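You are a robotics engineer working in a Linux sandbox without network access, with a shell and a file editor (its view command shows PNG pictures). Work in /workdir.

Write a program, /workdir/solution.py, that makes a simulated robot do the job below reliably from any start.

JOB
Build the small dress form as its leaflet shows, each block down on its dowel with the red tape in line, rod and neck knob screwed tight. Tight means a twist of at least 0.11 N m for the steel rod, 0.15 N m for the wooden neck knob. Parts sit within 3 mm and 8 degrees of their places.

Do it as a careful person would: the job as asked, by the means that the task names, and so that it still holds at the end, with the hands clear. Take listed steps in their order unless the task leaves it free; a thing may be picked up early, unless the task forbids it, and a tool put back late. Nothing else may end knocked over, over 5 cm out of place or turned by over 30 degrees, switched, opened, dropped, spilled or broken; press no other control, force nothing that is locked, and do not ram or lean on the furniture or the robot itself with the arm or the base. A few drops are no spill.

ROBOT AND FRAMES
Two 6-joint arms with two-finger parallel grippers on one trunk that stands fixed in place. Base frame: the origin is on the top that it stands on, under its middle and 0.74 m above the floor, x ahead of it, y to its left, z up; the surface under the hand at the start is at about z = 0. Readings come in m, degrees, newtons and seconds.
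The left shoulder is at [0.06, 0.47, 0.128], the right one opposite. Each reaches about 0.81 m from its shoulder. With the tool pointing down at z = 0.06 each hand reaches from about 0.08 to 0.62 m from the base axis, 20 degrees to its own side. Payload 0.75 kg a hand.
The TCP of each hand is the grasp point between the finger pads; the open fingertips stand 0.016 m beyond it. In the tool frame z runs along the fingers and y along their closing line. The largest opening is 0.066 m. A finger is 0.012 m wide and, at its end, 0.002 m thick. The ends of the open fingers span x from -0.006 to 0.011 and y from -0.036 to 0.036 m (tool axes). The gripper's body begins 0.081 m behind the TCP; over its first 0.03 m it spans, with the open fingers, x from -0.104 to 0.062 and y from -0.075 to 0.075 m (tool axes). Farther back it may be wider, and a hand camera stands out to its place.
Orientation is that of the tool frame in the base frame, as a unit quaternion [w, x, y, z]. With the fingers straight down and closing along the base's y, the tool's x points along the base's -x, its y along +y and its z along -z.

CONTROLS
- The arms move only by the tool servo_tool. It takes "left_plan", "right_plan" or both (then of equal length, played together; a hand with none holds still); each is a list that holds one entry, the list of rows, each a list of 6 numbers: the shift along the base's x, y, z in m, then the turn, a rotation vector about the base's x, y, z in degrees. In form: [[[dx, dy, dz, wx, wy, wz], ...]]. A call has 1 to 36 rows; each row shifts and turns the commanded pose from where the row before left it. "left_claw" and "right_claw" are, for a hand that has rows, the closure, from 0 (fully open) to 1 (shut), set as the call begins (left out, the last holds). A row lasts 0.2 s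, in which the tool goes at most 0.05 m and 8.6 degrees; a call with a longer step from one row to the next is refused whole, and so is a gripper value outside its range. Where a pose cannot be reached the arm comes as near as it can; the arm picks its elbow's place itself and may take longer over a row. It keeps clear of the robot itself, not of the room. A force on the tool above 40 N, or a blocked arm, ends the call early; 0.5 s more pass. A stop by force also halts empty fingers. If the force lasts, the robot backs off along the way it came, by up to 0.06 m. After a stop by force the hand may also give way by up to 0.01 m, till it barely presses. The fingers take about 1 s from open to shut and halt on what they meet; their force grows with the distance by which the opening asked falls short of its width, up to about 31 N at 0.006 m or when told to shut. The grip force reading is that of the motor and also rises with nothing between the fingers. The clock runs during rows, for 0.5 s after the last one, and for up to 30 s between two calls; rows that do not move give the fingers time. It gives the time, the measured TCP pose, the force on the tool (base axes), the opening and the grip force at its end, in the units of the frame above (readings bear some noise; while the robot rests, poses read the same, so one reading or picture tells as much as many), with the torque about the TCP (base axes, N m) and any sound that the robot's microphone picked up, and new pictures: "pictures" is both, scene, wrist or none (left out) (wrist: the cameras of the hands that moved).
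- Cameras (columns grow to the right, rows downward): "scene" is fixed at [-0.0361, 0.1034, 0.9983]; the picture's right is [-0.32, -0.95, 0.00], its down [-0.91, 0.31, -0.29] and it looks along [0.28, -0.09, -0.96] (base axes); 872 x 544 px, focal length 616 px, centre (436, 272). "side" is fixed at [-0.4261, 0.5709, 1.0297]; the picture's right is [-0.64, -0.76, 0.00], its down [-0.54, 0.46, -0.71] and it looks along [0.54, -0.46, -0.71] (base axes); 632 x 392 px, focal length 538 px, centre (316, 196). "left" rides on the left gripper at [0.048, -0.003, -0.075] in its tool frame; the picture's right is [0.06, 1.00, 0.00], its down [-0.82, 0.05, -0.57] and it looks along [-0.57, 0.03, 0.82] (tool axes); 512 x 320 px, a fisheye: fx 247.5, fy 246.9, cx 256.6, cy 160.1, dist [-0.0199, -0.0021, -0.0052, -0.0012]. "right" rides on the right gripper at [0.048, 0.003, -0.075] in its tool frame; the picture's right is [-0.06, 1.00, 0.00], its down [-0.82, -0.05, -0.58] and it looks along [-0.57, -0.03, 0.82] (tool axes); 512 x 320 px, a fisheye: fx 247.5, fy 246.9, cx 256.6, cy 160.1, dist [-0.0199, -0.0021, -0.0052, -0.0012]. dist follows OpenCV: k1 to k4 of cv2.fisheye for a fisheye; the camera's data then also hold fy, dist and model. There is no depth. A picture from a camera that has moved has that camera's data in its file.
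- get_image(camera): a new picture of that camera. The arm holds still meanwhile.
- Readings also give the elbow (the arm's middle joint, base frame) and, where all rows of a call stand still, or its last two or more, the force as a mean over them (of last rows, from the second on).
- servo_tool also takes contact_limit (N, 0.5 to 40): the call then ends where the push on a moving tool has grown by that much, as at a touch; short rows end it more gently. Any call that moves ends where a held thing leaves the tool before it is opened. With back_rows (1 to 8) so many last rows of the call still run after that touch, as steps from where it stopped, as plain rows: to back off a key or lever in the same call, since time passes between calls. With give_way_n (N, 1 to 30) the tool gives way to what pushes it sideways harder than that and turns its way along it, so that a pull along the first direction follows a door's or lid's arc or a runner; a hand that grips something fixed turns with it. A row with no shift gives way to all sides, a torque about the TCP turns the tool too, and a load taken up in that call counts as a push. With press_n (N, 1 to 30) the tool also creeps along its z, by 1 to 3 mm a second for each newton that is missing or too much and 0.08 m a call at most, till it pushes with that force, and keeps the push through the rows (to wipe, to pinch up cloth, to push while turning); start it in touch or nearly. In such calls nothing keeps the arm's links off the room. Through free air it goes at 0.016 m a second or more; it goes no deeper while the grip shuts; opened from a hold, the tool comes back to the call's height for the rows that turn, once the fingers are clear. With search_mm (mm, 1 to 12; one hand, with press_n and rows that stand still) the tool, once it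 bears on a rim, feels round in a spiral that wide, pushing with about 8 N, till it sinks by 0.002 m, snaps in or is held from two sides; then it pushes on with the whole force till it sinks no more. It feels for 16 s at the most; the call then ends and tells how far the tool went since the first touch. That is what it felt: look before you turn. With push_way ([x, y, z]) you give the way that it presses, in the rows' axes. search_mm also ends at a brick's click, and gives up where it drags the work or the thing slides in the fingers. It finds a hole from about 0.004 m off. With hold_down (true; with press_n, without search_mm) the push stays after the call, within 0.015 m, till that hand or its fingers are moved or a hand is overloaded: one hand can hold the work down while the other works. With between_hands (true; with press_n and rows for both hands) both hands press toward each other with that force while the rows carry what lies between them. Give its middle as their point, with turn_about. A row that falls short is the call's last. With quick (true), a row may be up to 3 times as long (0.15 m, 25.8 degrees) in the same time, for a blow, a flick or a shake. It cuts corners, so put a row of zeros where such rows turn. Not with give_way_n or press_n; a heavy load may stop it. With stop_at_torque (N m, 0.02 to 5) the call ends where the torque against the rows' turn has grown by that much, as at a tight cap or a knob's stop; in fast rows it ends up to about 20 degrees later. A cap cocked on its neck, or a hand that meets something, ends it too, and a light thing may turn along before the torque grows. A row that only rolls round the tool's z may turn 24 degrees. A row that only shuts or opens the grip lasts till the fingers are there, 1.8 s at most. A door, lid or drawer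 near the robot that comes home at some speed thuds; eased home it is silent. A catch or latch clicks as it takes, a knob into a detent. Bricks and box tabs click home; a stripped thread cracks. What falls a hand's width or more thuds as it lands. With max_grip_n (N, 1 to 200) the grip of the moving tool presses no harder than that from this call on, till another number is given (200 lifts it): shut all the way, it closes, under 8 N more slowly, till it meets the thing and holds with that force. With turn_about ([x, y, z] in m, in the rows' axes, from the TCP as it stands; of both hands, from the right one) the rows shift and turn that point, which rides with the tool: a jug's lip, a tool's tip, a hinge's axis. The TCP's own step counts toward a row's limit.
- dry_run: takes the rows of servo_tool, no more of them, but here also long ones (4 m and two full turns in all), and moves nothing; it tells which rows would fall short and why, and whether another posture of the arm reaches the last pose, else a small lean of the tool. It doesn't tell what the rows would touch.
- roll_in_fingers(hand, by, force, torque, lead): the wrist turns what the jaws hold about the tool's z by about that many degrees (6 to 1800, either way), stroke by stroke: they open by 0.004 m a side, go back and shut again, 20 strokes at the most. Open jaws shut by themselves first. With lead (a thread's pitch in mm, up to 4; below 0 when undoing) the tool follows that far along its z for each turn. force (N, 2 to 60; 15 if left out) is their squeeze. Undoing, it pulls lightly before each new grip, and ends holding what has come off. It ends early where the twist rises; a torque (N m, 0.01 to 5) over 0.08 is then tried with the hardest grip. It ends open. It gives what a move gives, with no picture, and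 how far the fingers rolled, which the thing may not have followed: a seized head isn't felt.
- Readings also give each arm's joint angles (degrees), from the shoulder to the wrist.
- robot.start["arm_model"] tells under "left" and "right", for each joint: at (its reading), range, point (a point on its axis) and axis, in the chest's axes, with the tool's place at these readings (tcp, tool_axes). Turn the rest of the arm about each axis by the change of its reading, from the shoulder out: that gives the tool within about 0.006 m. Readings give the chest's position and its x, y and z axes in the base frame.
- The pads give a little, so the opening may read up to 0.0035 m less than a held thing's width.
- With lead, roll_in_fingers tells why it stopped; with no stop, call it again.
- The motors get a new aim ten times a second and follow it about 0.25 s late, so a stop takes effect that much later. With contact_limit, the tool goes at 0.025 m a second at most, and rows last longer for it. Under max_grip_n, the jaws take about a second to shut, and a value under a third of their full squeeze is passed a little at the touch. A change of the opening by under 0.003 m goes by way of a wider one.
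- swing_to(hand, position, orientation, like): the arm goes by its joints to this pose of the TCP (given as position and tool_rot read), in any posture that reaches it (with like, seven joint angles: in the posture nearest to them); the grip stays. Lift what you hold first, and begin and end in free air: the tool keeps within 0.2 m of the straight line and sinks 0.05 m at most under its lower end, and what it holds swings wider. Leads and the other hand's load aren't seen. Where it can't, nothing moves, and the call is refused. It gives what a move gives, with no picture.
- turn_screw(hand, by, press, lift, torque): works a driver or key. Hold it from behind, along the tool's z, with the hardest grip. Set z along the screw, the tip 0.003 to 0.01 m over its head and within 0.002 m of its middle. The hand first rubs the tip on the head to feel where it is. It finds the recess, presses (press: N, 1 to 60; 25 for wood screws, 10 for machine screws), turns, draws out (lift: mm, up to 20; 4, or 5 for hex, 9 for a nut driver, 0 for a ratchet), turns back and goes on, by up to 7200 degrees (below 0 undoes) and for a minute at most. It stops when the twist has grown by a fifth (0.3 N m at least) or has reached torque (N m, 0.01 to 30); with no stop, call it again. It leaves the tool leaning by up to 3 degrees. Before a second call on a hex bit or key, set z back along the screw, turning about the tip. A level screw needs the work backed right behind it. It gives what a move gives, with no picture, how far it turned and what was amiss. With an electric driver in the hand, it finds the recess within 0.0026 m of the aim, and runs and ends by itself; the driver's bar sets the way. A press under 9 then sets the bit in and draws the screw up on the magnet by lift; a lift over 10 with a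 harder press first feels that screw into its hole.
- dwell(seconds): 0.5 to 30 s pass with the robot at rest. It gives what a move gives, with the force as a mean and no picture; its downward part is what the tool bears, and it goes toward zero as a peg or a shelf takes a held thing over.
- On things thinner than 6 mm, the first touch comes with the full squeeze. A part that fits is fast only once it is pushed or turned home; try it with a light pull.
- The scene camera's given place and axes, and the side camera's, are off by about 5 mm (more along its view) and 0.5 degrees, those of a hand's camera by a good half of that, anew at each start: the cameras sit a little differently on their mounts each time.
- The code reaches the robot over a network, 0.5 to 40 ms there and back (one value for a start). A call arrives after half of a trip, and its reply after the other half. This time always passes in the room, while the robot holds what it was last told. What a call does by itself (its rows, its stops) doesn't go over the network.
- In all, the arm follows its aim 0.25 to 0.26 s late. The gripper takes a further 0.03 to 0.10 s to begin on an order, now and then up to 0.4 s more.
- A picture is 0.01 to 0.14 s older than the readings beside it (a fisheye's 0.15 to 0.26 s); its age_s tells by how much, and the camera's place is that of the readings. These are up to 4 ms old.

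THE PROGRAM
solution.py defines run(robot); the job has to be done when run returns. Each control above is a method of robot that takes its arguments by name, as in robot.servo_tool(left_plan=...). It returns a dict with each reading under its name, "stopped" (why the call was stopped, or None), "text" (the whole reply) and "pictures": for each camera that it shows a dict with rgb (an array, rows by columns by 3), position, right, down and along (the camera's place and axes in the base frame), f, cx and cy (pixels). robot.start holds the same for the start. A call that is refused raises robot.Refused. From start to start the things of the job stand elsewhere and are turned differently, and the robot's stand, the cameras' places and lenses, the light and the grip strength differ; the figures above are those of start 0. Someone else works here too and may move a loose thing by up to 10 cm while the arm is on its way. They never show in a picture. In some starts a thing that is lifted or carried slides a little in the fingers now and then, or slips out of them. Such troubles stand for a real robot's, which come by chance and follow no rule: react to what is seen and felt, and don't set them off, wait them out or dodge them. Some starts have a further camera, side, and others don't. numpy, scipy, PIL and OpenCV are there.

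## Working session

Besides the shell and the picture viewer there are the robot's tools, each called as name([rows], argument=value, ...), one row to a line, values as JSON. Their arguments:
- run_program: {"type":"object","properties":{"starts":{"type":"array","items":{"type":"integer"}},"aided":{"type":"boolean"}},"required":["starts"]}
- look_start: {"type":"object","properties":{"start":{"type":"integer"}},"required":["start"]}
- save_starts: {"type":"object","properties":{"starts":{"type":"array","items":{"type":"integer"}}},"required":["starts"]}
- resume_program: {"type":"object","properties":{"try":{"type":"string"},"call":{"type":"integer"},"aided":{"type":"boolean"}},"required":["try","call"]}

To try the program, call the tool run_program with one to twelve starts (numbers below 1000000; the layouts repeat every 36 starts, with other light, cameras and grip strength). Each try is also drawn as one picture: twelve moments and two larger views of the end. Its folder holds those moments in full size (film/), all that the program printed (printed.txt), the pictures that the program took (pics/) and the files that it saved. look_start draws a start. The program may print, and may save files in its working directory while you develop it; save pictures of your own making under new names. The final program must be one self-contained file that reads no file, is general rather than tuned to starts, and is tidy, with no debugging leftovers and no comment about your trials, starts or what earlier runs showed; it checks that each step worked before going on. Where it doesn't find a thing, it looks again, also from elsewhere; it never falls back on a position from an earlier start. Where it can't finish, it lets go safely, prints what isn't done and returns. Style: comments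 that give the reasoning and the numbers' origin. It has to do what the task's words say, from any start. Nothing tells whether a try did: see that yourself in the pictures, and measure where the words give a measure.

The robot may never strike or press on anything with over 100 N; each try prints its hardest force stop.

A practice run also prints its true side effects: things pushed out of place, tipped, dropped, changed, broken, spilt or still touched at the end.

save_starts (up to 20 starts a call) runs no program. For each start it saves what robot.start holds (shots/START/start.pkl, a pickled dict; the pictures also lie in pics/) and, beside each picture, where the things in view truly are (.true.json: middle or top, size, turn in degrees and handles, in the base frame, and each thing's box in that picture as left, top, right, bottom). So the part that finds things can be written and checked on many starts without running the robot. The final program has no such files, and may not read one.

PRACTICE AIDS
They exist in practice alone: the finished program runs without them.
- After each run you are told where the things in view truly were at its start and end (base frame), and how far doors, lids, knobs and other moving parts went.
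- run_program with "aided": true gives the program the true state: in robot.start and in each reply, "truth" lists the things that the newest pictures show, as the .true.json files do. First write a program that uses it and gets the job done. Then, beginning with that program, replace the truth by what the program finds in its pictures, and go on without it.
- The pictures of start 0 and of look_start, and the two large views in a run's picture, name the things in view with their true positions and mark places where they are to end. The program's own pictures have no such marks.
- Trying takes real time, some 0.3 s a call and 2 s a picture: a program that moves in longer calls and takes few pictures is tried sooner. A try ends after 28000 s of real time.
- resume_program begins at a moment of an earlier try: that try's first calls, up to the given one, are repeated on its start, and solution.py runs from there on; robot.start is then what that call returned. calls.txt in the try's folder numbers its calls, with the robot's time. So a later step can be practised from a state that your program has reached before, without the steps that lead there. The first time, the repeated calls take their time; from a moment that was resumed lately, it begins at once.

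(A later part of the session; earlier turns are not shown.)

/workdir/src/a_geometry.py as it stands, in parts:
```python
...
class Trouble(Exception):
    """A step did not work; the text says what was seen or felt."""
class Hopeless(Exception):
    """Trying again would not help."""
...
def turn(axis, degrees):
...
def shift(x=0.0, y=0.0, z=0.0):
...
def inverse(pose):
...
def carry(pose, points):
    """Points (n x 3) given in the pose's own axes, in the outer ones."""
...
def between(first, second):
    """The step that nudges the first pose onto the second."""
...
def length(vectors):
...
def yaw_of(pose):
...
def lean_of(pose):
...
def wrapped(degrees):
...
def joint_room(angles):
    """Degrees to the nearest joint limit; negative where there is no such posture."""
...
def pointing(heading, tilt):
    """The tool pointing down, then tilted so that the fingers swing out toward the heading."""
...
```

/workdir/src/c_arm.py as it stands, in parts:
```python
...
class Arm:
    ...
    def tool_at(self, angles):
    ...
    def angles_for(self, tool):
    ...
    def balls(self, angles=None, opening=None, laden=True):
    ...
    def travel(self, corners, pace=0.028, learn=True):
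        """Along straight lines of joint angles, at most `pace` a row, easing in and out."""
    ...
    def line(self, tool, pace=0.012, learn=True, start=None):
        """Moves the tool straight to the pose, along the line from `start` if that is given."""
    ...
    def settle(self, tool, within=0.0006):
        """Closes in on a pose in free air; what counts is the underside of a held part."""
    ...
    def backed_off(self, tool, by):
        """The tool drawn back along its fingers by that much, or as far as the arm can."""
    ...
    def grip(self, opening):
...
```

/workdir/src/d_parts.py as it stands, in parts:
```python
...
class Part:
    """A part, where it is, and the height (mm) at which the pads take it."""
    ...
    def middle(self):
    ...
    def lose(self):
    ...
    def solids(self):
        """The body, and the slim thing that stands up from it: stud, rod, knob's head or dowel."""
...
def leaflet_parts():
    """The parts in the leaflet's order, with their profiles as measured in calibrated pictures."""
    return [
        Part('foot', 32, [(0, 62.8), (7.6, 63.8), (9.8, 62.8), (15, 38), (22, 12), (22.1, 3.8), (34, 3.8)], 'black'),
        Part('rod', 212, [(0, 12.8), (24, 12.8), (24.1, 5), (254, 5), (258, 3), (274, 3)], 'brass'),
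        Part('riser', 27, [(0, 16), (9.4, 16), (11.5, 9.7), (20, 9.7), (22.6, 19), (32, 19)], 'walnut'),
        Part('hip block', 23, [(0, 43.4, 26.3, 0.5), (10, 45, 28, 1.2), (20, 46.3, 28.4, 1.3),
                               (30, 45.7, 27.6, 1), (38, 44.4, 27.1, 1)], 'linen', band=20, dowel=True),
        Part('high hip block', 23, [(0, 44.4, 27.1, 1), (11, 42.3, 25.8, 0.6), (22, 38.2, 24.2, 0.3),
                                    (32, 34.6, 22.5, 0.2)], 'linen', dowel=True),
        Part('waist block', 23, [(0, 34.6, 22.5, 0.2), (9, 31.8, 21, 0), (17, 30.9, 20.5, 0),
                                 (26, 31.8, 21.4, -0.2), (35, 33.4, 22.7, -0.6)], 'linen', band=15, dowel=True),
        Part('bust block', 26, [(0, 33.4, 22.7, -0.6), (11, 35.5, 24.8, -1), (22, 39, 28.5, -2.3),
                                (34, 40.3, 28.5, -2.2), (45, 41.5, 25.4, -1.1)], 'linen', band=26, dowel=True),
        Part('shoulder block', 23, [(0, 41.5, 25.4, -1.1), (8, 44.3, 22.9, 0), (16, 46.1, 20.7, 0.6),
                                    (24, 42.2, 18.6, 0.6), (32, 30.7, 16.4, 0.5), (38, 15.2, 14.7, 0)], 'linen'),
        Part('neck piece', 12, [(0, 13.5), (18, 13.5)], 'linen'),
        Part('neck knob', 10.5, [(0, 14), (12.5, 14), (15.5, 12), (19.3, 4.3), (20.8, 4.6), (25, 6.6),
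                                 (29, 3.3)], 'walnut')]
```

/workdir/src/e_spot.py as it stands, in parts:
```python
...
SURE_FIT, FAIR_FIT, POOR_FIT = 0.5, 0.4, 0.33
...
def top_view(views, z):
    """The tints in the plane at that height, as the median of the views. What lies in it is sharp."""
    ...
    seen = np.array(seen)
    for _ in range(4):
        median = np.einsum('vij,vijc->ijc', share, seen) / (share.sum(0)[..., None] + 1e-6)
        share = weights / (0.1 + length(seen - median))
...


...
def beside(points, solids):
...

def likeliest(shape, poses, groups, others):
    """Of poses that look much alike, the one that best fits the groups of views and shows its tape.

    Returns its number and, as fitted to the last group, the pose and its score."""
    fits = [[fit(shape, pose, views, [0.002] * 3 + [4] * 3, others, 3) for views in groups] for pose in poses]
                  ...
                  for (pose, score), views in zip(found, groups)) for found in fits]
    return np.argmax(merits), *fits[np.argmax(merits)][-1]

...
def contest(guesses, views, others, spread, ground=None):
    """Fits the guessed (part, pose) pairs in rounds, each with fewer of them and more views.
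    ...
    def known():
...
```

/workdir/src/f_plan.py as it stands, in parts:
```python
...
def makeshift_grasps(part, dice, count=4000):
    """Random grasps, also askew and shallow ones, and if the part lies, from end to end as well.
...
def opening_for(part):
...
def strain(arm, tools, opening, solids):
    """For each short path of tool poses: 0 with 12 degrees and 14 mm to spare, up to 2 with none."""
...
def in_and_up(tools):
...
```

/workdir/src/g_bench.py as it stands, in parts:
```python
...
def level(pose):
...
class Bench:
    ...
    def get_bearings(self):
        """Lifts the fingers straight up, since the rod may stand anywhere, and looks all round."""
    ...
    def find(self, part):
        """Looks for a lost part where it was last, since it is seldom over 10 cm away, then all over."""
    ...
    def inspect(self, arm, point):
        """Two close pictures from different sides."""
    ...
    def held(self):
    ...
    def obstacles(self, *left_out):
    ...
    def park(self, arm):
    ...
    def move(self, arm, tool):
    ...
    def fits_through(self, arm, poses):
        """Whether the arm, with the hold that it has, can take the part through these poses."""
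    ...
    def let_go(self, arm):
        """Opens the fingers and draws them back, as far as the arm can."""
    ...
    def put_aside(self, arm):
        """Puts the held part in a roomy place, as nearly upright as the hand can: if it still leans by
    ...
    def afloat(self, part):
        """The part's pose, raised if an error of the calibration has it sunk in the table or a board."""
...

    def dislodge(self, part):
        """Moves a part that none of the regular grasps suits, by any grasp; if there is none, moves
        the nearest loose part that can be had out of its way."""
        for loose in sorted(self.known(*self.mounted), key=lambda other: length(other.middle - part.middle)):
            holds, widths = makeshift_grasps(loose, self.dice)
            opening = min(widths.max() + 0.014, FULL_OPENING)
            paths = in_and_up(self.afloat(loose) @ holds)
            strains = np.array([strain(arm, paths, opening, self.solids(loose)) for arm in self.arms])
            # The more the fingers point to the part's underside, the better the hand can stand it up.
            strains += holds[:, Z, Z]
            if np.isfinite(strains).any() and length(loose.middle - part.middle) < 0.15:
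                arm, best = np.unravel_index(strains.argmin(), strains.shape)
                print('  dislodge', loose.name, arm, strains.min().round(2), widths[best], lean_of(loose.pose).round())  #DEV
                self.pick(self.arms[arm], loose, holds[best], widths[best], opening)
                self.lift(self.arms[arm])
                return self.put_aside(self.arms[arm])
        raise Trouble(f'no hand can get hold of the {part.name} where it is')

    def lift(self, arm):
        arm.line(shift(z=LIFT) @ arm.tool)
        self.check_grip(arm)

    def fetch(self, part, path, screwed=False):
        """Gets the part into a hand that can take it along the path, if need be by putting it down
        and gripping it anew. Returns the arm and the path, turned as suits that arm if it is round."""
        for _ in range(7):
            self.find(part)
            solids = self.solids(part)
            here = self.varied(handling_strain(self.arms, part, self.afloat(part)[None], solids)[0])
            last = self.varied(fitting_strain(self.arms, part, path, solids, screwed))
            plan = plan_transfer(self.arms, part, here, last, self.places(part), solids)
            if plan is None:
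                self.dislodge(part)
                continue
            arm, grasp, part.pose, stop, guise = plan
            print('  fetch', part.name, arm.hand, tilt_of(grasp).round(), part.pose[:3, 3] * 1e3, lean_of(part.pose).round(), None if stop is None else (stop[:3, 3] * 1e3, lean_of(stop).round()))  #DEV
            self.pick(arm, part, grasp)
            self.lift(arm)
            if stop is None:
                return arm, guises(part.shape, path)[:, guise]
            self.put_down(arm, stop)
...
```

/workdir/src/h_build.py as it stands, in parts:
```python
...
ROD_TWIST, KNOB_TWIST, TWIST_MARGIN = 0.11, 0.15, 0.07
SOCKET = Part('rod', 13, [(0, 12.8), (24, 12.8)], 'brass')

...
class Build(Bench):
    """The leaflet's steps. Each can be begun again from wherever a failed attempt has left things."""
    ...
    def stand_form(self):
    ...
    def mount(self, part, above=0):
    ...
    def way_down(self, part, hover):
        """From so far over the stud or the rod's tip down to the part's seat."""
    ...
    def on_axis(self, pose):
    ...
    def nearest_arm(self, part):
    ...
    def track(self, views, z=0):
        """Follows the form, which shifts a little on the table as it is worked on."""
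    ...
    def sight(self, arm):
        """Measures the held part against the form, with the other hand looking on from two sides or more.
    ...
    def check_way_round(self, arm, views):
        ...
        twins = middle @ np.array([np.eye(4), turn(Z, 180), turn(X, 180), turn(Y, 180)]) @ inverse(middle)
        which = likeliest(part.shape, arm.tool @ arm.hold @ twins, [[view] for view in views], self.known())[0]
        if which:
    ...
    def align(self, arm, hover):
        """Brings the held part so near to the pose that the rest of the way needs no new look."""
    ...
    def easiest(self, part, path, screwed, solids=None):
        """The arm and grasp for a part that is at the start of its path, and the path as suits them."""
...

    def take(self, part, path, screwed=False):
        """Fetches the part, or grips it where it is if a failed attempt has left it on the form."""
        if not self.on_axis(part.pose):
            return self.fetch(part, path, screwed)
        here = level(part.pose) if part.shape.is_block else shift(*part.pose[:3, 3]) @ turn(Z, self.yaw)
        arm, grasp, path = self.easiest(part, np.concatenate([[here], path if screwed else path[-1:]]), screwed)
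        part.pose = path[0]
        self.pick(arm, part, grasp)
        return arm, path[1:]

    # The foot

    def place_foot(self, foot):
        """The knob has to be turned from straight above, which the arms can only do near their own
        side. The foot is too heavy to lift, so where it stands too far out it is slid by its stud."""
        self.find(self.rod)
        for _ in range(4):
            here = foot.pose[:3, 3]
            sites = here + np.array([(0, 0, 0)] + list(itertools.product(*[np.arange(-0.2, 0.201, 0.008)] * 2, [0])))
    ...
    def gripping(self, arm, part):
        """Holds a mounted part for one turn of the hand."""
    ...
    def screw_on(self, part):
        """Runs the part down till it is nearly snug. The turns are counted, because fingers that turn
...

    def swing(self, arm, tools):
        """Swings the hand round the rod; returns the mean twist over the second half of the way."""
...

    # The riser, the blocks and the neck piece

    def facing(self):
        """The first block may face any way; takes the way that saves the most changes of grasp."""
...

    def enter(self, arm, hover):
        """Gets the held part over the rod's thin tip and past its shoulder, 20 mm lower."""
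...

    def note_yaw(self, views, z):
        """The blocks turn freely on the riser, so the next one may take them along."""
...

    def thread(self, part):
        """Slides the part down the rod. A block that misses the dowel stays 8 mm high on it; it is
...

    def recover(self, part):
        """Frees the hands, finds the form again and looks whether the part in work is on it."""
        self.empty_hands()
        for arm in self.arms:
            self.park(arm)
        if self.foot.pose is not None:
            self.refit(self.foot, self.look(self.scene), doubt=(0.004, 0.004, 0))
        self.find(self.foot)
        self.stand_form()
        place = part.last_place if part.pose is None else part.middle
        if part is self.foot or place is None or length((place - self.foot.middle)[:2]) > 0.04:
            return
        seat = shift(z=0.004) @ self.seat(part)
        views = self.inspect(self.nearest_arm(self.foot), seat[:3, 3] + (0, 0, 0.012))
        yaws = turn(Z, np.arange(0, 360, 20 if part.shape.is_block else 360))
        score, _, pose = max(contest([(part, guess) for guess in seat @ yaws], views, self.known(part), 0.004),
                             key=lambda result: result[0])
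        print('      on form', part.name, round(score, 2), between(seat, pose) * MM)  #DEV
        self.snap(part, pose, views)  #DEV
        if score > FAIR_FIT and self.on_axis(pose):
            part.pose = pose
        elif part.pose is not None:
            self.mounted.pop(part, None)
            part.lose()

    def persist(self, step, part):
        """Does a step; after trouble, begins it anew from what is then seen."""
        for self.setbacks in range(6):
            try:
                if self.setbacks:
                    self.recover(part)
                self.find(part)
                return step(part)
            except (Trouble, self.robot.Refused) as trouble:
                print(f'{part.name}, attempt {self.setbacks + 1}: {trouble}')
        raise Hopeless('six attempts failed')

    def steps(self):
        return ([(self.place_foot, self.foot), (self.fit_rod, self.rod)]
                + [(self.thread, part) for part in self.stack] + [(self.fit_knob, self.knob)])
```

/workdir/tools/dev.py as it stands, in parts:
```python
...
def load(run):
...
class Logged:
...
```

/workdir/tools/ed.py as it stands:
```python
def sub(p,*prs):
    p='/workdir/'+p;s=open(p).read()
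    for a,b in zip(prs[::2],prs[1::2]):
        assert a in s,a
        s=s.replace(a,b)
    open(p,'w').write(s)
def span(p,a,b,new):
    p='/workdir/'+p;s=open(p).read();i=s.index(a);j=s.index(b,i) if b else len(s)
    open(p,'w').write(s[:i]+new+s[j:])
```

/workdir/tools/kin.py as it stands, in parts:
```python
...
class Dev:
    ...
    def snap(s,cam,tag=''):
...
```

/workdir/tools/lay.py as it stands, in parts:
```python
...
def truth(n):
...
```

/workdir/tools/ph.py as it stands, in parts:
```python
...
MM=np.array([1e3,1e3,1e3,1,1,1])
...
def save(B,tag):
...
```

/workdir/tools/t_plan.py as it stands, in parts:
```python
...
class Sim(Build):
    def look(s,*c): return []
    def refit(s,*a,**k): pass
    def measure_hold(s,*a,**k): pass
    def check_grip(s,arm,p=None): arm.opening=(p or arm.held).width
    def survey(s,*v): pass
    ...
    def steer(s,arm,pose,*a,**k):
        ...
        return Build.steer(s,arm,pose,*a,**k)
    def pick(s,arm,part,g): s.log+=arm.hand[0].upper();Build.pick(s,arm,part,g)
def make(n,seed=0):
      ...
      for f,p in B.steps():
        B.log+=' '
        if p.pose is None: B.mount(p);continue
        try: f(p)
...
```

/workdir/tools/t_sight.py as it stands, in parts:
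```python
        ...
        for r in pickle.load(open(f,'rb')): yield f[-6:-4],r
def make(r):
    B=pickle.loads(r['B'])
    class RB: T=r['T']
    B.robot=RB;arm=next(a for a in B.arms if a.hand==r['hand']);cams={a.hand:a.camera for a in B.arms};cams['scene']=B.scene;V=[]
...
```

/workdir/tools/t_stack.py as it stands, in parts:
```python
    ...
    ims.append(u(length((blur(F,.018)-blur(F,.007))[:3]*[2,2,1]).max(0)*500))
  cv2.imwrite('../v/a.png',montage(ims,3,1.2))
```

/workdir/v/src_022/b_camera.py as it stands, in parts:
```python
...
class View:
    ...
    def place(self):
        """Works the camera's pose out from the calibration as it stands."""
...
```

View /workdir/v/a.png

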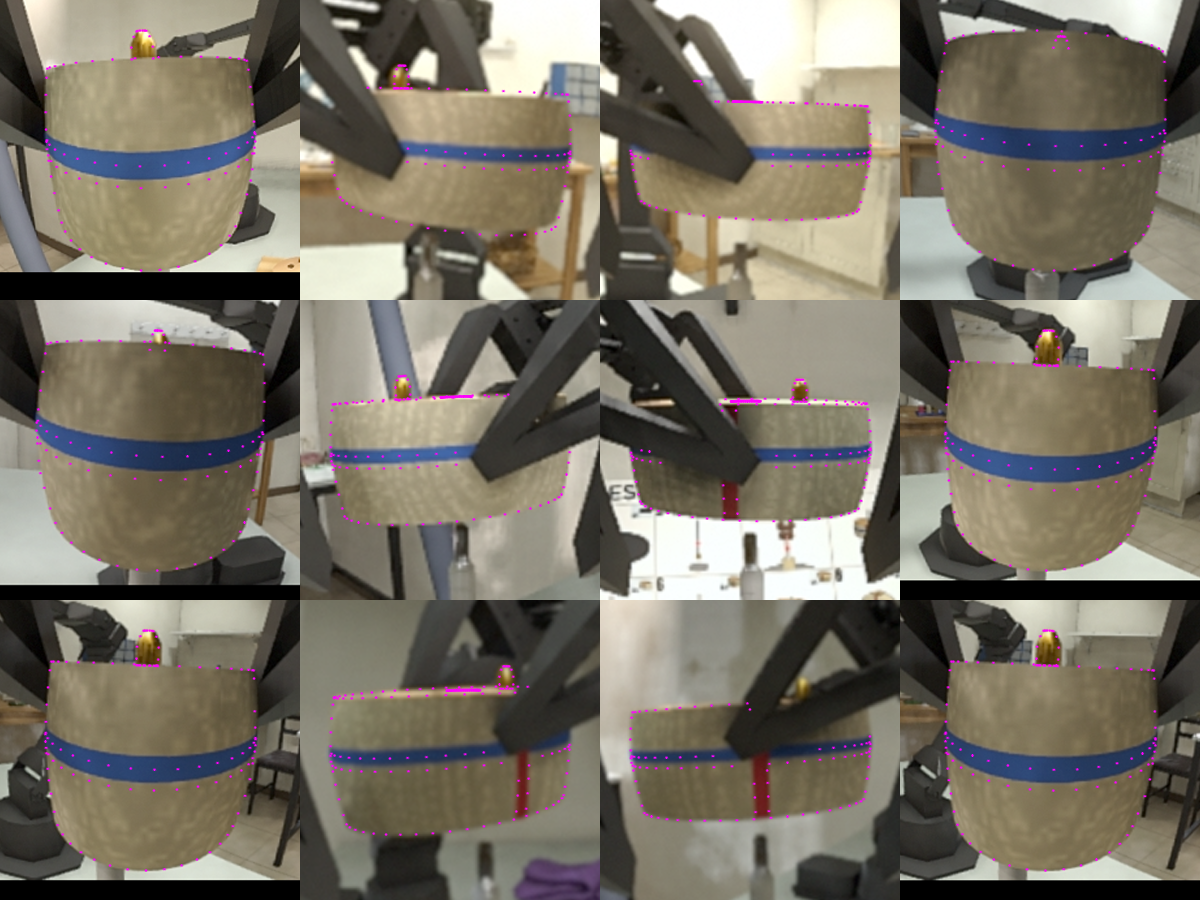

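```bash
cd /workdir/tools; python3 - <<'E'
from ed import *
span('src/d_parts.py',"        Part('hip block'","        Part('neck piece'",'''        Part('hip block', 23, [(0, 44.2, 26.3, 0.5), (10, 45.2, 27.8, 1.2), (20, 46.5, 28.2, 1.3),
                               (30, 45.3, 27.6, 1), (38, 44.2, 27.1, 1)], 'linen', band=22, dowel=True),
        Part('high hip block', 23, [(0, 44.2, 27.1, 1), (11, 42.3, 25.8, 0.6), (22, 38.6, 24.2, 0.5),
                                    (32, 34.3, 22.5, 0.2)], 'linen', dowel=True),
        Part('waist block', 23, [(0, 34.3, 22.5, 0.2), (9, 31.8, 21.1, 0), (17, 30.9, 21, 0),
                                 (26, 31.8, 21.4, -0.2), (35, 33.5, 22.2, -0.2)], 'linen', band=15, dowel=True),
        Part('bust block', 26, [(0, 33.5, 22.2, -0.2), (11, 35.5, 24.8, -1), (22, 39.4, 27.5, -2.9),
                                (34, 40.7, 27.9, -2.8), (45, 41.5, 25.4, -0.9)], 'linen', band=27, dowel=True),
        Part('shoulder block', 23, [(0, 41.5, 25.4, -0.9), (8, 43.9, 23.3, 0), (16, 46.1, 20.7, 0.6),
                                    (24, 42.2, 18.6, 0.6), (32, 30.7, 16.4, 0.5), (38, 15.2, 14.7, 0)], 'linen'),
''')
sub('src/e_spot.py','''def likeliest(shape, poses, groups, others):
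    """Of poses that look much alike, the one that best fits the groups of views and shows its tape.

''','''def likeliest(shape, poses, groups, others, lead=0):
    """Of poses that look much alike, the one that best fits the groups of views and shows its tape.
    The first has that lead in each group.

''','''    return np.argmax(merits), *fits''','''    merits[0] += lead * len(groups)
    return np.argmax(merits), *fits''')
sub('src/h_build.py',"[[view] for view in views], self.known())[0]","[[view] for view in views], self.known(), 0.02)[0]")
span('src/h_build.py','    def take(','    # The foot','''    def take(self, part, path, screwed=False):
        """Fetches the part, or grips it where it is if a failed attempt has left it on the form."""
        if not self.on_axis(part.pose):
            return self.fetch(part, path, screwed)
        here = level(part.pose) if part.shape.is_block else shift(*part.pose[:3, 3]) @ turn(Z, self.yaw)
        askew = abs(wrapped(yaw_of(here) - self.yaw)) > 40
        onward = [here] if askew else path if screwed else path[-1:]
        arm, grasp, path = self.easiest(part, np.concatenate([[here], onward]), screwed)
        part.pose = path[0]
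        self.pick(arm, part, grasp)
        if askew:
            raise Trouble(f'the {part.name} faces the wrong way and has to come off again')
        return arm, path[1:]

''')
span('src/h_build.py','    def swing(','    # The riser, the blocks','''    def swing(self, arm, tools, enough=np.inf):
        """Swings the hand round the form, till the mean of three readings of the twist is enough.

        Returns that mean for each step from the third on."""
        twists = []
        for start, tool in zip(tools, tools[1:]):
            if len(twists) < 3 or np.mean(twists[-3:]) < enough:
                arm.line(tool, learn=False, start=start)
                twists.append(arm.twist(self.foot.middle))
        self.tell(arm, f'swing {np.round(twists, 2).tolist()}', list(self.mounted)[-1])  #DEV
        return np.convolve(twists, np.ones(3) / 3, 'valid')

    def tighten(self, part, handle, asked):
        """From above the pads slip at about the twists asked for, so a screw is tightened from the side,
        by its widest place. A swing with open fingers tells how much of the reading is friction."""
        arm, grasp, path = self.easiest(handle, self.seat(part) @ turn(Z, -np.linspace(0, 40, 9)), False,
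                                        self.solids(part) + part.solids()[1:])
        around = shift(*-self.foot.middle) @ path @ grasp
        arm.grip(opening_for(handle))
        self.move(arm, arm.backed_off(path[0] @ grasp, BACK_OFF))
        self.track(self.look(arm.camera, self.scene), self.seat_heights[part])
        tools = shift(*self.foot.middle) @ around
        arm.settle(tools[0])
        friction = self.swing(arm, tools).mean()
        # Weak fingers slip before the whole margin is reached; many readings make up for that.
        for margin in np.linspace(TWIST_MARGIN, 0, 10):
            arm.travel(arm.angles_for(tools[::-1]))
            arm.settle(tools[0])
            with self.gripping(arm, handle):
                twist = self.swing(arm, tools, friction + asked + margin)[-1] - friction
            if twist >= asked + margin:
                print(f'The {part.name} is tightened with {twist:.2f} N m.')
                arm.line(arm.backed_off(arm.tool, BACK_OFF))
                return self.track(self.inspect(arm, self.seat(part)[:3, 3]), self.seat_heights[part])
        raise Trouble(f'the {part.name} does not come tight')

    def fit_rod(self, rod):
        if rod not in self.mounted and not self.on_axis(rod.pose):
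            self.place_foot(self.foot)
        self.screw_on(rod)
        self.tighten(rod, SOCKET, ROD_TWIST)

    def fit_knob(self, knob):
        self.screw_on(knob)
        self.tighten(knob, knob, KNOB_TWIST)

''')
sub('src/h_build.py','''        self.find(self.rod)
        for _ in range(4):
            here = foot''','''        for _ in range(4):
            here = foot''')
span('src/h_build.py','    def enter(','    def note_yaw','''    def enter(self, arm, path):
        """Gets the held part over the rod's thin tip and past its shoulder, 20 mm lower."""
        hover = path[0]
        stops = shift(z=[0, -0.022, -0.042]) @ hover
        self.move(arm, hover @ inverse(arm.hold))
        for _ in range(4):
            self.align(arm, hover)
            if not self.fits_through(arm, shift(z=np.linspace(0, hover[Z, 3] - path[-1, Z, 3], 25)) @ path[-1]):
                raise Trouble(f'the {arm.held.name} has slid too far in the fingers')
            self.park(arm.other)
            arm.settle(hover @ inverse(arm.hold))
            if all(self.steer(arm, b, pace=0.004, start=a) < 0.006 for a, b in zip(stops, stops[1:])):
                return
        raise Trouble(f'the {arm.held.name} does not go onto the rod')

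''')
span('src/h_build.py','    def thread(','    def recover','''    def press_home(self, arm, seat, twists):
        """A block that misses the dowel stays 7 mm high on it. It is then lifted and tried with a
        twist, as turning it there would drag the blocks below along."""
        is_block = arm.held.shape.is_block
        for twist in twists if is_block else [0]:
            self.steer(arm, shift(z=0.016 if is_block else 0.006) @ seat @ turn(Z, twist))
            if self.steer(arm, shift(z=-0.004) @ seat @ turn(Z, twist), pace=0.004) < 0.004 + SEATED:
                return

    def thread(self, part):
        """Slides the part down the rod, and lets go once it is seen on its seat."""
        if part is self.stack[1]:
            self.yaw = yaw_of(part.pose) if self.on_axis(part.pose) else self.facing()
        arm, path = self.take(part, self.way_down(part, 0.012))
        if not self.on_axis(arm.tool @ arm.hold):
            self.enter(arm, path)
        for twists in ([0], [0, 3, -3], [0, -4, 4, -8, 8], [2, -2, 6, -6, 11, -11]):
            seat = self.seat(part) if part.shape.is_block else path[-1]
            self.press_home(arm, seat, twists)
            _, exact = self.sight(arm)
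            above = (arm.tool @ arm.hold)[Z, 3] - seat[Z, 3]
            self.tell(arm, f'above {above * 1e3:.1f} seat {self.seat_heights[part]:.3f}')  #DEV
            if above < SEATED:
                self.park(arm.other)
                self.let_go(arm)
                self.mount(part)
            self.note_yaw(exact, seat[Z, 3])
            if part in self.mounted:
                return
        raise Trouble(f'the {part.name} stays {above * 1000:.0f} mm above its seat')

    # Setbacks

    def empty_hands(self):
        """Takes a held part off the form, straight up, and stands it on the table before letting go."""
        for arm in self.arms:
            part = arm.held
            with contextlib.suppress(Trouble, self.robot.Refused):
                if part and part not in self.mounted and arm.opening > 0.003:
                    pose = arm.tool @ arm.hold
                    way_up = self.way_down(part, 0.012)[0, :3, 3] - pose[:3, 3]
                    if length(way_up[:2]) < 0.03 and way_up[Z] > 0.003:
                        self.park(arm.other)
                        self.steer(arm, shift(*way_up) @ pose)
                    self.put_aside(arm)
            if arm.held:
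                with contextlib.suppress(Trouble):
                    self.let_go(arm)
                arm.held, part.pose, part.last_place = None, None, arm.tool[:3, 3]

''')
span('src/h_build.py','    def recover',None,'''    def recover(self, part):
        """Frees the hands, finds the form again and looks whether the part in work is on it."""
        self.empty_hands()
        for arm in self.arms:
            self.park(arm)
        if self.foot.pose is not None:
            self.refit(self.foot, self.look(self.scene), doubt=(0.004, 0.004, 0))
        self.find(self.foot)
        self.stand_form()
        if part.pose is not None and not self.on_axis(part.pose):
            return
        seat = shift(z=0.004) @ self.seat(part)
        views = self.inspect(self.nearest_arm(self.foot), seat[:3, 3] + (0, 0, 0.012))
        yaws = turn(Z, np.arange(0, 360, 20 if part.shape.is_block else 360))
        score, _, pose = max(contest([(part, guess) for guess in seat @ yaws], views, self.known(part), 0.004),
                             key=lambda result: result[0])
        print('      on form', part.name, round(score, 2), between(seat, pose) * MM)  #DEV
        self.snap(part, pose, views)  #DEV
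        if score > FAIR_FIT and self.on_axis(pose):
            part.pose = pose
        elif part.pose is not None:
            self.mounted.pop(part, None)
            part.lose()

    def persist(self, part):
        """Mounts a part; after trouble, begins anew from what is then seen."""
        step = {self.rod: self.fit_rod, self.knob: self.fit_knob}.get(part, self.thread)
        for self.setbacks in range(ATTEMPTS):
            try:
                if self.setbacks:
                    self.recover(part)
                self.find(self.foot)
                self.find(part)
                return step(part)
            except (Trouble, self.robot.Refused) as trouble:
                print(f'{part.name}, attempt {self.setbacks + 1}: {trouble}')
        raise Hopeless(f'{ATTEMPTS} attempts at the {part.name} failed')

    def withdraw(self):
        self.empty_hands()
        for arm in self.arms:
            with contextlib.suppress(Trouble, self.robot.Refused):
                self.park(arm)


def run(robot):
    build = Build(robot)
    to_do = build.parts[1:]
    try:
        build.get_bearings()
        save(build, 'bearings')  #DEV
        while to_do:
            build.persist(to_do[0])
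            save(build, to_do[0].name)  #DEV
            to_do.pop(0)
        print('The dress form is built.')
    except (Trouble, Hopeless, robot.Refused) as reason:
        print(f"Not done: {', '.join(part.name for part in to_do)} ({reason}).")
    finally:
        build.withdraw()
''')
sub('src/h_build.py',"SOCKET = Part(","SEATED = 0.004  # about halfway between a block on its seat and one on top of the dowel\nATTEMPTS = 7\nSOCKET = Part(")
sub('tools/t_plan.py','''    def check_grip(s,arm,p=None): arm.opening=(p or arm.held).width''','''    def check_grip(s,arm): arm.opening=arm.width
    def check_way_round(s,*a): pass
    def dislodge(s,p): s.log+='~';Build.dislodge(s,p)
    def put_down(s,arm,pose):
        p=arm.held;Build.put_down(s,arm,pose);l=lean_of(p.pose)
        if 5<l<45: p.pose=level(p.pose);p.pose[2,3]=.012*(beside(p.pose[:3,3]*[1,1,0],s.boards)<0)
        if l>5: s.log+=f'({l:.0f})\'''','''    def look(s,*c): return []''','''    def look(s,*c): return [types.SimpleNamespace(eye=x.arm.tool[:3,3] if x.arm else np.ones(3)) for x in c]''',
'import ph,io,contextlib','import ph,io,contextlib,types\nph.agreed_pose=lambda s,p,*a:(p,3)',
'''    def swing(s,arm,t): Build.swing(s,arm,t);return .3*(arm.opening<.03)''','''    def swing(s,arm,t,e=0): Build.swing(s,arm,t);return np.array([.3*(arm.opening<.03)])''',
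'''      for f,p in B.steps():
''','''      for p in B.parts[1:]:
        f={B.rod:B.fit_rod,B.knob:B.fit_knob}.get(p,B.thread)
''',"    T=truth(n);","    T=truth(n);T.setdefault('dress form leaflet',dict(centre=[T['block board']['centre'][0]+.235,T['block board']['centre'][1]-.25,0]) if n==17 else 0);")
E
(python3 t_s4.py 2>&1 | sed 's/  */ /g; s/\[ /[/g' | tr '|' '\n' | grep -v "high h \|waist \|bust b \|should \| rod " | tr '\n' '|' > ../v/o1.txt &  timeout 500 python3 t_plan.py 0 2 17 21; wait; cat ../v/o1.txt)
```

```text
0  RR R LR LL L L L R R 21s 3695
hip bl [6 5 3] [1 1 0] | hip bl [5 2 -1] [1 1 0] | hip bl [5 2 0] [2 2 1] | hip bl [3 1 -2] [1 1 1] | hip bl [3 -2 -3] [3 3 1] | hip bl [3 -2 -2] [3 3 1] | hip bl [4 1 -3] [4 3 2] | hip bl [1 2 -1] [5 5 2] | hip bl [5 2 -1] [4 3 0] | hip bl [2 3 -2] [4 4 1] | hip bl [4 5 3] [5 4 1] | hip bl [6 2 -1] [2 1 0] | hip bl [-1 -6 -10] [0 1 0] | hip bl [4 1 -2] [1 1 0] | hip bl [4 -1 -4] [1 1 -1] | 36 639 bust blo low [2.4 -0.9 -0.4 -1.4 -0. ] 4|36 651 bust blo low [2.3 -0.5 1.1 -0.3 -0.2] 3|37 430 high hip low [-0.6 -0.4 -3.6 -3.9 0.7] 4|37 668 neck kno low [1.1 -2.1 -1. -0. -0.1] 3|45 388 hip bloc low [-0.3 -0.6 -0.8 5.2 0.6] 4|45 713 neck kno low [-0.9 -2.1 -1.1 -0. 0.8] 3|46 441 hip bloc top [2.2 -1.1 2.1 0.8 0.2] 3|46 459 hip bloc top [2.6 -1.4 0.7 0.3 0.2] 3|46 500 hip bloc top [2.1 -1.9 -1.4 0.4 0.7] 2|46 751 shoulder low [1.7 1.6 0.4 1. -0.4] 4|top 79 rms [0.94, 0.82, 1.77, 0.76, 0.64] xy>2.3: 3|low 81 rms [1.12, 1.15, 1.44, 1.28, 0.81] xy>2.3: 14|fail 0 55s|Traceback (most recent call last):
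  File "/workdir/tools/t_plan.py", line 56, in <module>
    try: f(p)
         ~^^^
  File "/workdir/src/h_build.py", line 380, in thread
    arm, path = self.take(part, self.way_down(part, 0.012))
                ~~~~~~~~~^^^^^^^^^^^^^^^^^^^^^^^^^^^^^^^^^^
  File "/workdir/src/h_build.py", line 158, in take
    return self.fetch(part, path, screwed)
           ~~~~~~~~~~^^^^^^^^^^^^^^^^^^^^^
  File "/workdir/src/g_bench.py", line 332, in fetch
    self.dislodge(part)
    ~~~~~~~~~~~~~^^^^^^
  File "/workdir/tools/t_plan.py", line 19, in dislodge
    def dislodge(s,p): s.log+='~';Build.dislodge(s,p)
                                  ~~~~~~~~~~~~~~^^^^^
  File "/workdir/src/g_bench.py", line 313, in dislodge
    self.pick(self.arms[arm], loose, holds[best], widths[best], opening)
    ~~~~~~~~~^^^^^^^^^^^^^^^^^^^^^^^^^^^^^^^^^^^^^^^^^^^^^^^^^^^^^^^^^^^
TypeError: Sim.pick() takes 4 positional arguments but 6 were given
```

```bash
cd /workdir/tools; python3 - <<'E'
from ed import *
sub('tools/t_plan.py',"def pick(s,arm,part,g): s.log+=arm.hand[0].upper();Build.pick(s,arm,part,g)","def pick(s,arm,part,*g): s.log+=arm.hand[0].upper() if part is s.cur or part is s.foot else part.name[:2];Build.pick(s,arm,part,*g)","        B.log+=' '\n","        B.log+=' ';B.cur=p\n")
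sub('tools/t_sight.py',"    class RB: T=r['T']","    for p,q in zip(B.parts,NEW): p.shape=q.shape\n    class RB: T=r['T']","def make(r):","NEW=leaflet_parts()\ndef make(r):")
E
(python3 t_s4.py 2>&1 | sed 's/  */ /g; s/\[ /[/g' | tr '|' '\n' | grep -v "high h \|waist \[\|bust b \|should \| rod " | tr '\n' '|' > ../v/o1.txt ; timeout 490 python3 t_plan.py $(seq 20 35) >> ../v/o1.txt 2>&1 ) &  timeout 560 python3 t_plan.py $(seq 1 19); wait; cat ../v/o1.txt
```

```text
1  RR R L LL LL L L R R 25s 3667
2  RL R LL ~LRL LL L L R RL 29s 3948
3  RRL R LL LL L L L R RL 27s 3984
4  RL R LL LL L LL L R RL 37s 4008
5  RR R LL LL LL L LL R R 30s 3899
6  RR R L LL L L LL R RR 26s 3776
7  RR R LL LL L LL L R RR 33s 3826
8  R R L LL L LL L R R 35s 3609
9  R R RR L R L L R R 34s 3594
10  RR R LL L LL L L RR R 37s 3860
11  RR L L LL L LL LL R R 34s 3604
12  RR R LL LL LL L L R R 31s 3808
13  R R RR LL LL R L R R 28s 3755
14  RR R LL LL L L L R RR 41s 3761
15  R R RR L R LL L RR R 34s 3738
16  RRL R LL LL LR L L L RL 38s 4103
hip bl [6 19 19] [1 1 0] | hip bl [6 19 17] [1 0 -1] | hip bl [5 21 18] [2 1 0] | hip bl [5 20 17] [2 1 1] | hip bl [4 16 16] [3 3 0] | hip bl [1 20 20] [3 3 0] | hip bl [3 23 21] [5 5 2] | hip bl [5 21 19] [5 5 2] | hip bl [5 24 20] [5 5 2] | hip bl [4 22 21] [5 5 2] | hip bl [4 23 19] [5 5 1] | hip bl [6 21 17] [2 1 0] | hip bl [3 23 17] [1 1 0] | hip bl [7 18 17] [1 1 0] | hip bl [5 19 15] [1 1 -1] |37 430 high hip low [-0.8 -0.1 -0.2 -4.7 0.1] 4|37 668 neck kno low [1. -2.1 -1.1 -0. -0.2] 3|45 713 neck kno low [-1.1 -2.1 -1.2 -0. 0.7] 3|46 390 hip bloc top [1.8 -1.9 -0.9 0.6 0.4] 3|46 459 hip bloc top [2.5 -1.3 0.1 0.1 0.1] 3|top 79 rms [0.92, 0.81, 1.64, 0.52, 0.61] xy>2.3: 2|low 81 rms [1.08, 1.11, 0.97, 1.08, 0.72] xy>2.3: 11|fail 0 62s|20  LRL R LL LL LL L L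 R RL 40s 4009
21  RRL R L LRL L ~[thread bust block: no hand can get hold of the bust block where it is] LL L RL 35s 3844
22  RR R LL LL R L L R R 26s 3615
23  LR R LL LR L L LL R R 25s 3829
24  RR R L LL LL LL L R RR 35s 3801
25  RR R LL L L LL L RR RR 46s 3973
26  LR R LL L RR LL LL R LR 32s 3999
27  RR R L L LL L L R R 29s 3639
28  RRL R LL LL L L LL ~R(40)R RL 43s 4187
29  RR R R LL L L LL R ~[fit_knob neck knob: no hand can get hold of the neck knob where it is] 31s 3011
30  RL R LL L LL L ~LL R RL 48s 3935
31  RR R LL LL LL L L R ~RR 42s 3968
32  RR R LL LL LL LR L R LR 36s 3868Traceback (most recent call last):
  File "/workdir/tools/t_plan.py", line 51, in <module>
    B=make(n%36,n)
  File "/workdir/tools/t_plan.py", line 34, in make
    T=truth(n);T.setdefault('dress form leaflet',dict(centre=[T['block board']['centre'][0]+.235,T['block board']['centre'][1]-.25,0]) if n==17 else 0);B=Sim(RB);B.log='';rg=np.random.default_rng(seed)
                                                              ~^^^^^^^^^^^^^^^
KeyError: 'block board'
```

```bash
cd /workdir/tools; python3 - <<'E'
from ed import *
sub('tools/t_plan.py',"T.setdefault('dress form leaflet',dict(centre=[T['block board']['centre'][0]+.235,T['block board']['centre'][1]-.25,0]) if n==17 else 0)","n==17 and T.setdefault('dress form leaflet',dict(centre=[T['stem board']['centre'][0]+.231,T['stem board']['centre'][1]+.219,0]))")
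E
cat > t_x.py <<'E'
from t_plan import *
for n,k in((21,6),(29,9)):
    with contextlib.redirect_stdout(io.StringIO()):
        B=make(n,n);B.cur=0;B.place_foot(B.foot)
    for p in B.parts[1:k]: B.mount(p)
    p=B.parts[k];S=B.solids(p);print(n,p.pose[:3,3]*1e3,p.pose[:3,2],yaw_of(p.pose),lean_of(p.pose),B.foot.middle*1e3,[q.middle*1e3 for q in B.parts[k+1:]])
    h,w=makeshift_grasps(p,B.dice);P=in_and_up(B.afloat(p)@h)
    for a in B.arms:
        ang=a.angles_for(P);ok=joint_room(ang).min(-1)>0;print(a.hand,ok.sum())
        if not ok.any(): continue
        b=a.balls(ang[ok],min(w.max()+.014,.066),False);G=np.array([gap(b,[s]).min(-1) for s in S]);j=G.min(0).argmax()
        print(G.min(0).max()*1e3,[(i,round(G[i,j]*1e3,1)) for i in np.argsort(G[:,j])[:3].tolist()],lean_of(P[ok][j,2]))
E
python3 t_x.py & timeout 300 python3 t_plan.py 17 18 19 33 34 35; wait
```

```text
21 [125.  347.   12.5] [0. 0. 1.] 38.0 0.0 [176.  72.  17.] [array([204., 188.,  31.]), array([314., -10.,   9.]), array([ 293., -296.,   15.])]
left 2133
-22.32435539316051 [(14, np.float64(-22.3)), (5, np.float64(15.1)), (1, np.float64(18.2))] 122.42989223110892
right 0
29 [ 137.8 -345.7   18.5] [ 0.8 -0.2 -0.5] 63.95876332620664 121.0 [252. -99.  17.] []
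left 0
right 2126
2.226165241641931 [(15, np.float64(2.2)), (0, np.float64(3.0)), (8, np.float64(20.1))] 158.06620708879126
17  R R LR LL RL L LR R R 40s 3922
18  LR R L L L LL L R R 24s 3643
19  R R R L L L LL R(90)R R 41s 3653
33  RRL L L L LL LL L R RL 27s 3888
34  RR R R LL LL L LR R R 20s 3787
35  RR R RR LL LL L L R ~[fit_knob neck knob: no hand can get hold of the neck knob where it is] 26s 3192
```

```bash
cd /workdir; cat runs/021*/solution.py | head -50; ls runs/021*; cut -c1-330 runs/021*/out.txt | head -30; grep -h "out of reach\|clear" runs/020*/out.txt | cut -c1-500 | head -3
```

```text
import os; os.environ['OMP_NUM_THREADS']=os.environ['OPENBLAS_NUM_THREADS']='1'
import sys; sys.path.insert(0,'/workdir/tools')
from ph import *
def run(robot):
    watchdog(330);B=Build(robot);t0=time.time();out=[]
    for arm in sorted(B.arms, key=lambda arm: -abs(arm.tool[Y, 3])):
        waist = arm.angles[0]
        arm.travel([arm.angles_for(shift(*arm.tool[:2, 3], 0.355) @ pointing(waist, 40) @ turn(Z, waist))]);B.park(arm)
    rg=np.random.default_rng(int(abs(robot.start['left_position'][1])*1e4));a=B.arms[1];a.travel([[0,-20,110,0,60,0]]);q0=a.angles
    for i in range(900):
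        if time.time()-t0>200: break
        Q=rg.uniform(JOINT_LOW,JOINT_HIGH,(3000,6));Q[:,0]=rg.uniform(-30,130,3000);T=a.tool_at(Q)[:,:3,3]
        near=(length((T-a.shoulder)[:,:2])<.13) if i%3 else (length(T[:,:2])<.08)
        q=Q[near&(T[:,2]>.01)&(T[:,2]<.4)][0]
        path=q0+(q-q0)*np.r_[0,np.linspace(.08,.5,6),np.linspace(.52,1,30)][:,None];P=a.tool_at(path);P[0]=a.aim
        try: out.append((path[1:],robot.dry_run(right_plan=[between(P[:-1],P[1:]).tolist()])['text']))
        except robot.Refused as e: pass
    pickle.dump(out,open('dry.pkl','wb'));print(len(out))
calls.txt
dry.pkl
film
film.png
pics
printed.txt
solution.py
   [362] servo_tool: None ["right hand out of reach, approached as far as the arm can: row 18 (row 18: the arm would meet the robot's body; short by 0.005 m and 2.0 degrees)"]
riser, attempt 1: the right arm stopped: out of reach
   [364] servo_tool: None ["right hand out of reach, approached as far as the arm can: row 1 (row 1: the arm would meet the robot's body; short by 0.01 m and 4.0 degrees)"]cut: 'runs/021*/out.txt': No such file or directory
```

```bash
cd /workdir/tools; cat > t_x.py <<'E'
from t_plan import *
import re
from scipy.optimize import minimize
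D=pickle.load(open(glob.glob('/workdir/runs/021*/dry.pkl')[0],'rb'));a=Arm(RB,'right');OK=[];BAD=[]
print(len(D),[t[:260] for _,t in D if 'body' in t][0])
for path,t in D:
    if length((a.tool_at(path[-1])[:3,3]-a.shoulder)[:2])>.14: continue
    m=re.search(r"row (\d+): the arm would meet the robot's body",t)
    if m:
        k=int(re.search(r"rows? (\d+)",t).group(1))
        if k>1: BAD.append(path[k-1]);OK.append(path[k-2])
    elif 'short' not in t: OK.append(path[-1])
OK,BAD=a.tool_at(np.array(OK)),a.tool_at(np.array(BAD));print(len(OK),len(BAD))
res=[]
for z0 in np.arange(0,.14,.01):
  for t0 in np.arange(-.1,.021,.01):
    def d(T):
        P=carry(T,np.linspace((0,0,t0),(0,0,-.2),25))-np.r_[a.shoulder[:2],0]
        return np.hypot(length(P[...,:2]),P[...,2]-z0).min(1)
    o,b=d(OK),d(BAD);r=np.sort(o)[1];res.append(((b<r).sum(),z0,t0,r))
print(np.round(sorted(res)[-6:],3).tolist())
import matplotlib;matplotlib.use('Agg');import matplotlib.pyplot as plt
f,ax=plt.subplots(1,3,figsize=(15,7))
for x,t in zip(ax,(0,-.03,-.07)):
  for T,c in((OK,'g'),(BAD,'r')):
    P=carry(T,np.linspace((0,0,t),(0,0,t-.02),3))-np.r_[a.shoulder[:2],0];x.plot(length(P[...,:2]).T,P[...,2].T,c,lw=.4);x.plot(length(P[:,0,:2]),P[:,0,2],c+'.',ms=3);x.set_aspect(1);x.grid(True)
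plt.tight_layout();plt.savefig('../v/a.png',dpi=70)
E
python3 t_x.py
```

```text
381 right hand would fall short: row 33, 34, 35, 36 (row 33: the arm would meet the robot's body; short by 0.007 m and 2.0 degrees; no clear posture reaches the last pose from here)
254 163
[[7.0, 0.07, -0.05, 0.129], [7.0, 0.07, -0.03, 0.115], [8.0, 0.03, 0.02, 0.096], [8.0, 0.04, 0.01, 0.101], [8.0, 0.13, -0.02, 0.073], [9.0, 0.06, -0.03, 0.123]]Traceback (most recent call last):
  File "/workdir/tools/t_x.py", line 22, in <module>
    import matplotlib;matplotlib.use('Agg');import matplotlib.pyplot as plt
    ^^^^^^^^^^^^^^^^^
ModuleNotFoundError: No module named 'matplotlib'
```

```bash
cd /workdir/tools; sed -i '/^res=\[\]/,$d' t_x.py; cat >> t_x.py <<'E'
ims=[]
for t in(0.016,-.03,-.08):
  im=np.full((700,440,3),255,np.uint8)
  for g in range(0,700,100): cv2.line(im,(0,699-g),(440,699-g),(220,220,220));cv2.line(im,(g,0),(g,700),(220,220,220))
  for T,c in((OK,(0,160,0)),(BAD,(0,0,255))):
    P=carry(T,np.linspace((0,0,t),(0,0,t-.01),2))-np.r_[a.shoulder[:2],0];Q=np.int32(np.stack([length(P[...,:2])*2000,699-P[...,2]*2000],-1))
    for q in Q: cv2.line(im,tuple(q[0].tolist()),tuple(q[1].tolist()),c);cv2.circle(im,tuple(q[0].tolist()),2,c,-1)
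  ims.append(im)
cv2.imwrite('../v/a.png',np.hstack(ims))
E
python3 t_x.py | tail -1
```

```text
254 163
```

View /workdir/v/a.png

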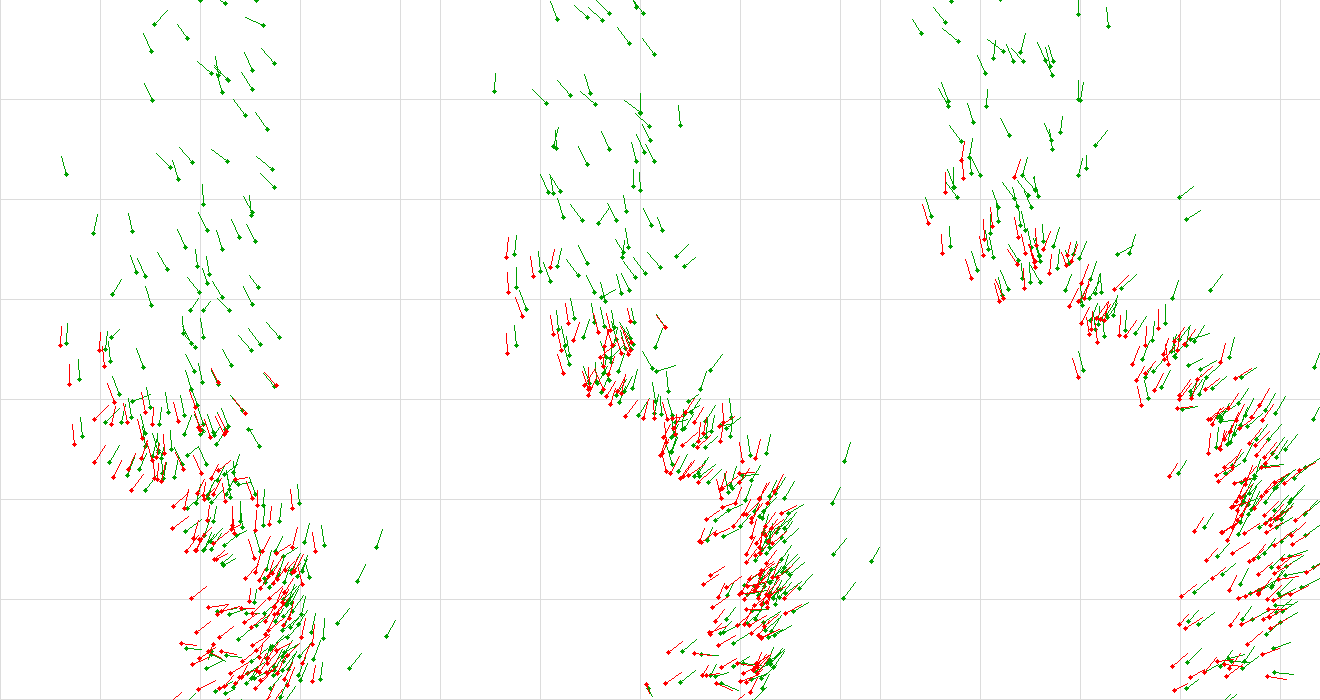

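```bash
cd /workdir/tools; python3 - <<'E'
from ed import *
span('src/g_bench.py','    def dislodge','    def lift','''    def dislodge(self, part):
        """Moves a part that none of the regular grasps suits: by any grasp, or else by a push."""
        holds, widths = makeshift_grasps(part, self.dice)
        opening = min(widths.max() + 0.014, FULL_OPENING)
        paths = in_and_up(self.afloat(part) @ holds)
        # The more the fingers point to the part's underside, the better the hand can stand it up.
        strains = np.array([strain(arm, paths, opening, self.solids(part)) for arm in self.arms]) + holds[:, Z, Z]
        if np.isinf(strains.min()):
            return self.shove(part)
        arm, best = np.unravel_index(strains.argmin(), strains.shape)
        print('  dislodge', part.name, arm, strains.min().round(2), widths[best], lean_of(part.pose).round())  #DEV
        self.pick(self.arms[arm], part, holds[best], widths[best], opening)
        self.lift(self.arms[arm])
        self.put_aside(self.arms[arm])

    def shove(self, part, count=5000):
        """Pushes the part some 45 mm toward more room, with the shut fingertips low on its side."""
        skin = carry(self.afloat(part), part.shape.edges[:, 0])
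        spot = np.r_[part.middle[:2], skin[:, Z].min() + 0.009]
        way, heading, roll = self.dice.uniform(0, 360, (3, count))
        ways = turn(Z, way)[:, :3, X]
        starts = spot + ways * (((skin - spot) @ ways.T).min(0)[:, None] - 0.015)
        tools = pointing(heading, self.dice.uniform(0, 60, count)) @ turn(Z, roll) @ shift(z=-FINGERTIP)
        paths = np.stack([shift(*(starts + along * ways + (0, 0, up)).T) @ tools
                          for along, up in ((0, 0.05), (0, 0), (0.03, 0), (0.06, 0), (0.045, 0.05))], 1)
        strains = np.array([strain(arm, paths, 0, self.solids(part)) + strain(arm, paths[:, :2], 0, part.solids())
                            for arm in self.arms])
        strains -= 100 * beside(spot + 0.045 * ways, self.obstacles(part))
        if np.isinf(strains.min()):
            raise Trouble(f'no hand can get at the {part.name} where it is')
        arm, best = np.unravel_index(strains.argmin(), strains.shape)
        arm, path = self.arms[arm], paths[best]
        print('  shove', part.name, arm.hand, spot * 1e3, way[best].round(), lean_of(path[0]).round())  #DEV
        arm.grip(0)
        self.move(arm, path[0])
        for start, tool in zip(path, path[1:]):
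            arm.line(tool, pace=0.005, learn=False, start=start)
        arm.grip(FULL_OPENING)
        part.lose()

''')
sub('tools/t_plan.py',"    def check_way_round","""    def shove(s,p):
        q=p.pose;T=[];l=Arm.line;Arm.line=lambda a,t,**k:(T.append(t),l(a,t,**k))
        try: Build.shove(s,p)
        finally: Arm.line=l
        p.pose=shift(*.75*(T[2]-T[0])[:3,3])@q;s.log+='>'
    def check_way_round""")
E
timeout 300 python3 t_plan.py 21 29 & timeout 300 python3 t_plan.py 35 65 71; wait
cat > ../tools/driver.py <<'E'
import os; os.environ['OMP_NUM_THREADS']=os.environ['OPENBLAS_NUM_THREADS']='1'
import sys; sys.path.insert(0,'/workdir/tools')
import ph
def run(robot):
    try: ph.run(ph.Logged(robot,5000))
    except Exception:
        import traceback;traceback.print_exc(file=sys.stdout)
E
```

```text
21  RRL R L LRL L ~>~LL LL L RL 37s 4236
35  RR R RR LL LL L L R ~>~R(40)LR 49s 4058
29  RR R R LL L L LL R ~>R(90)RR 42s 3807
65  RR R R LL L L LL R ~>R(90)RR 39s 3815
71  RR R RR LL LL L L R ~R(80)RR 37s 3961
```

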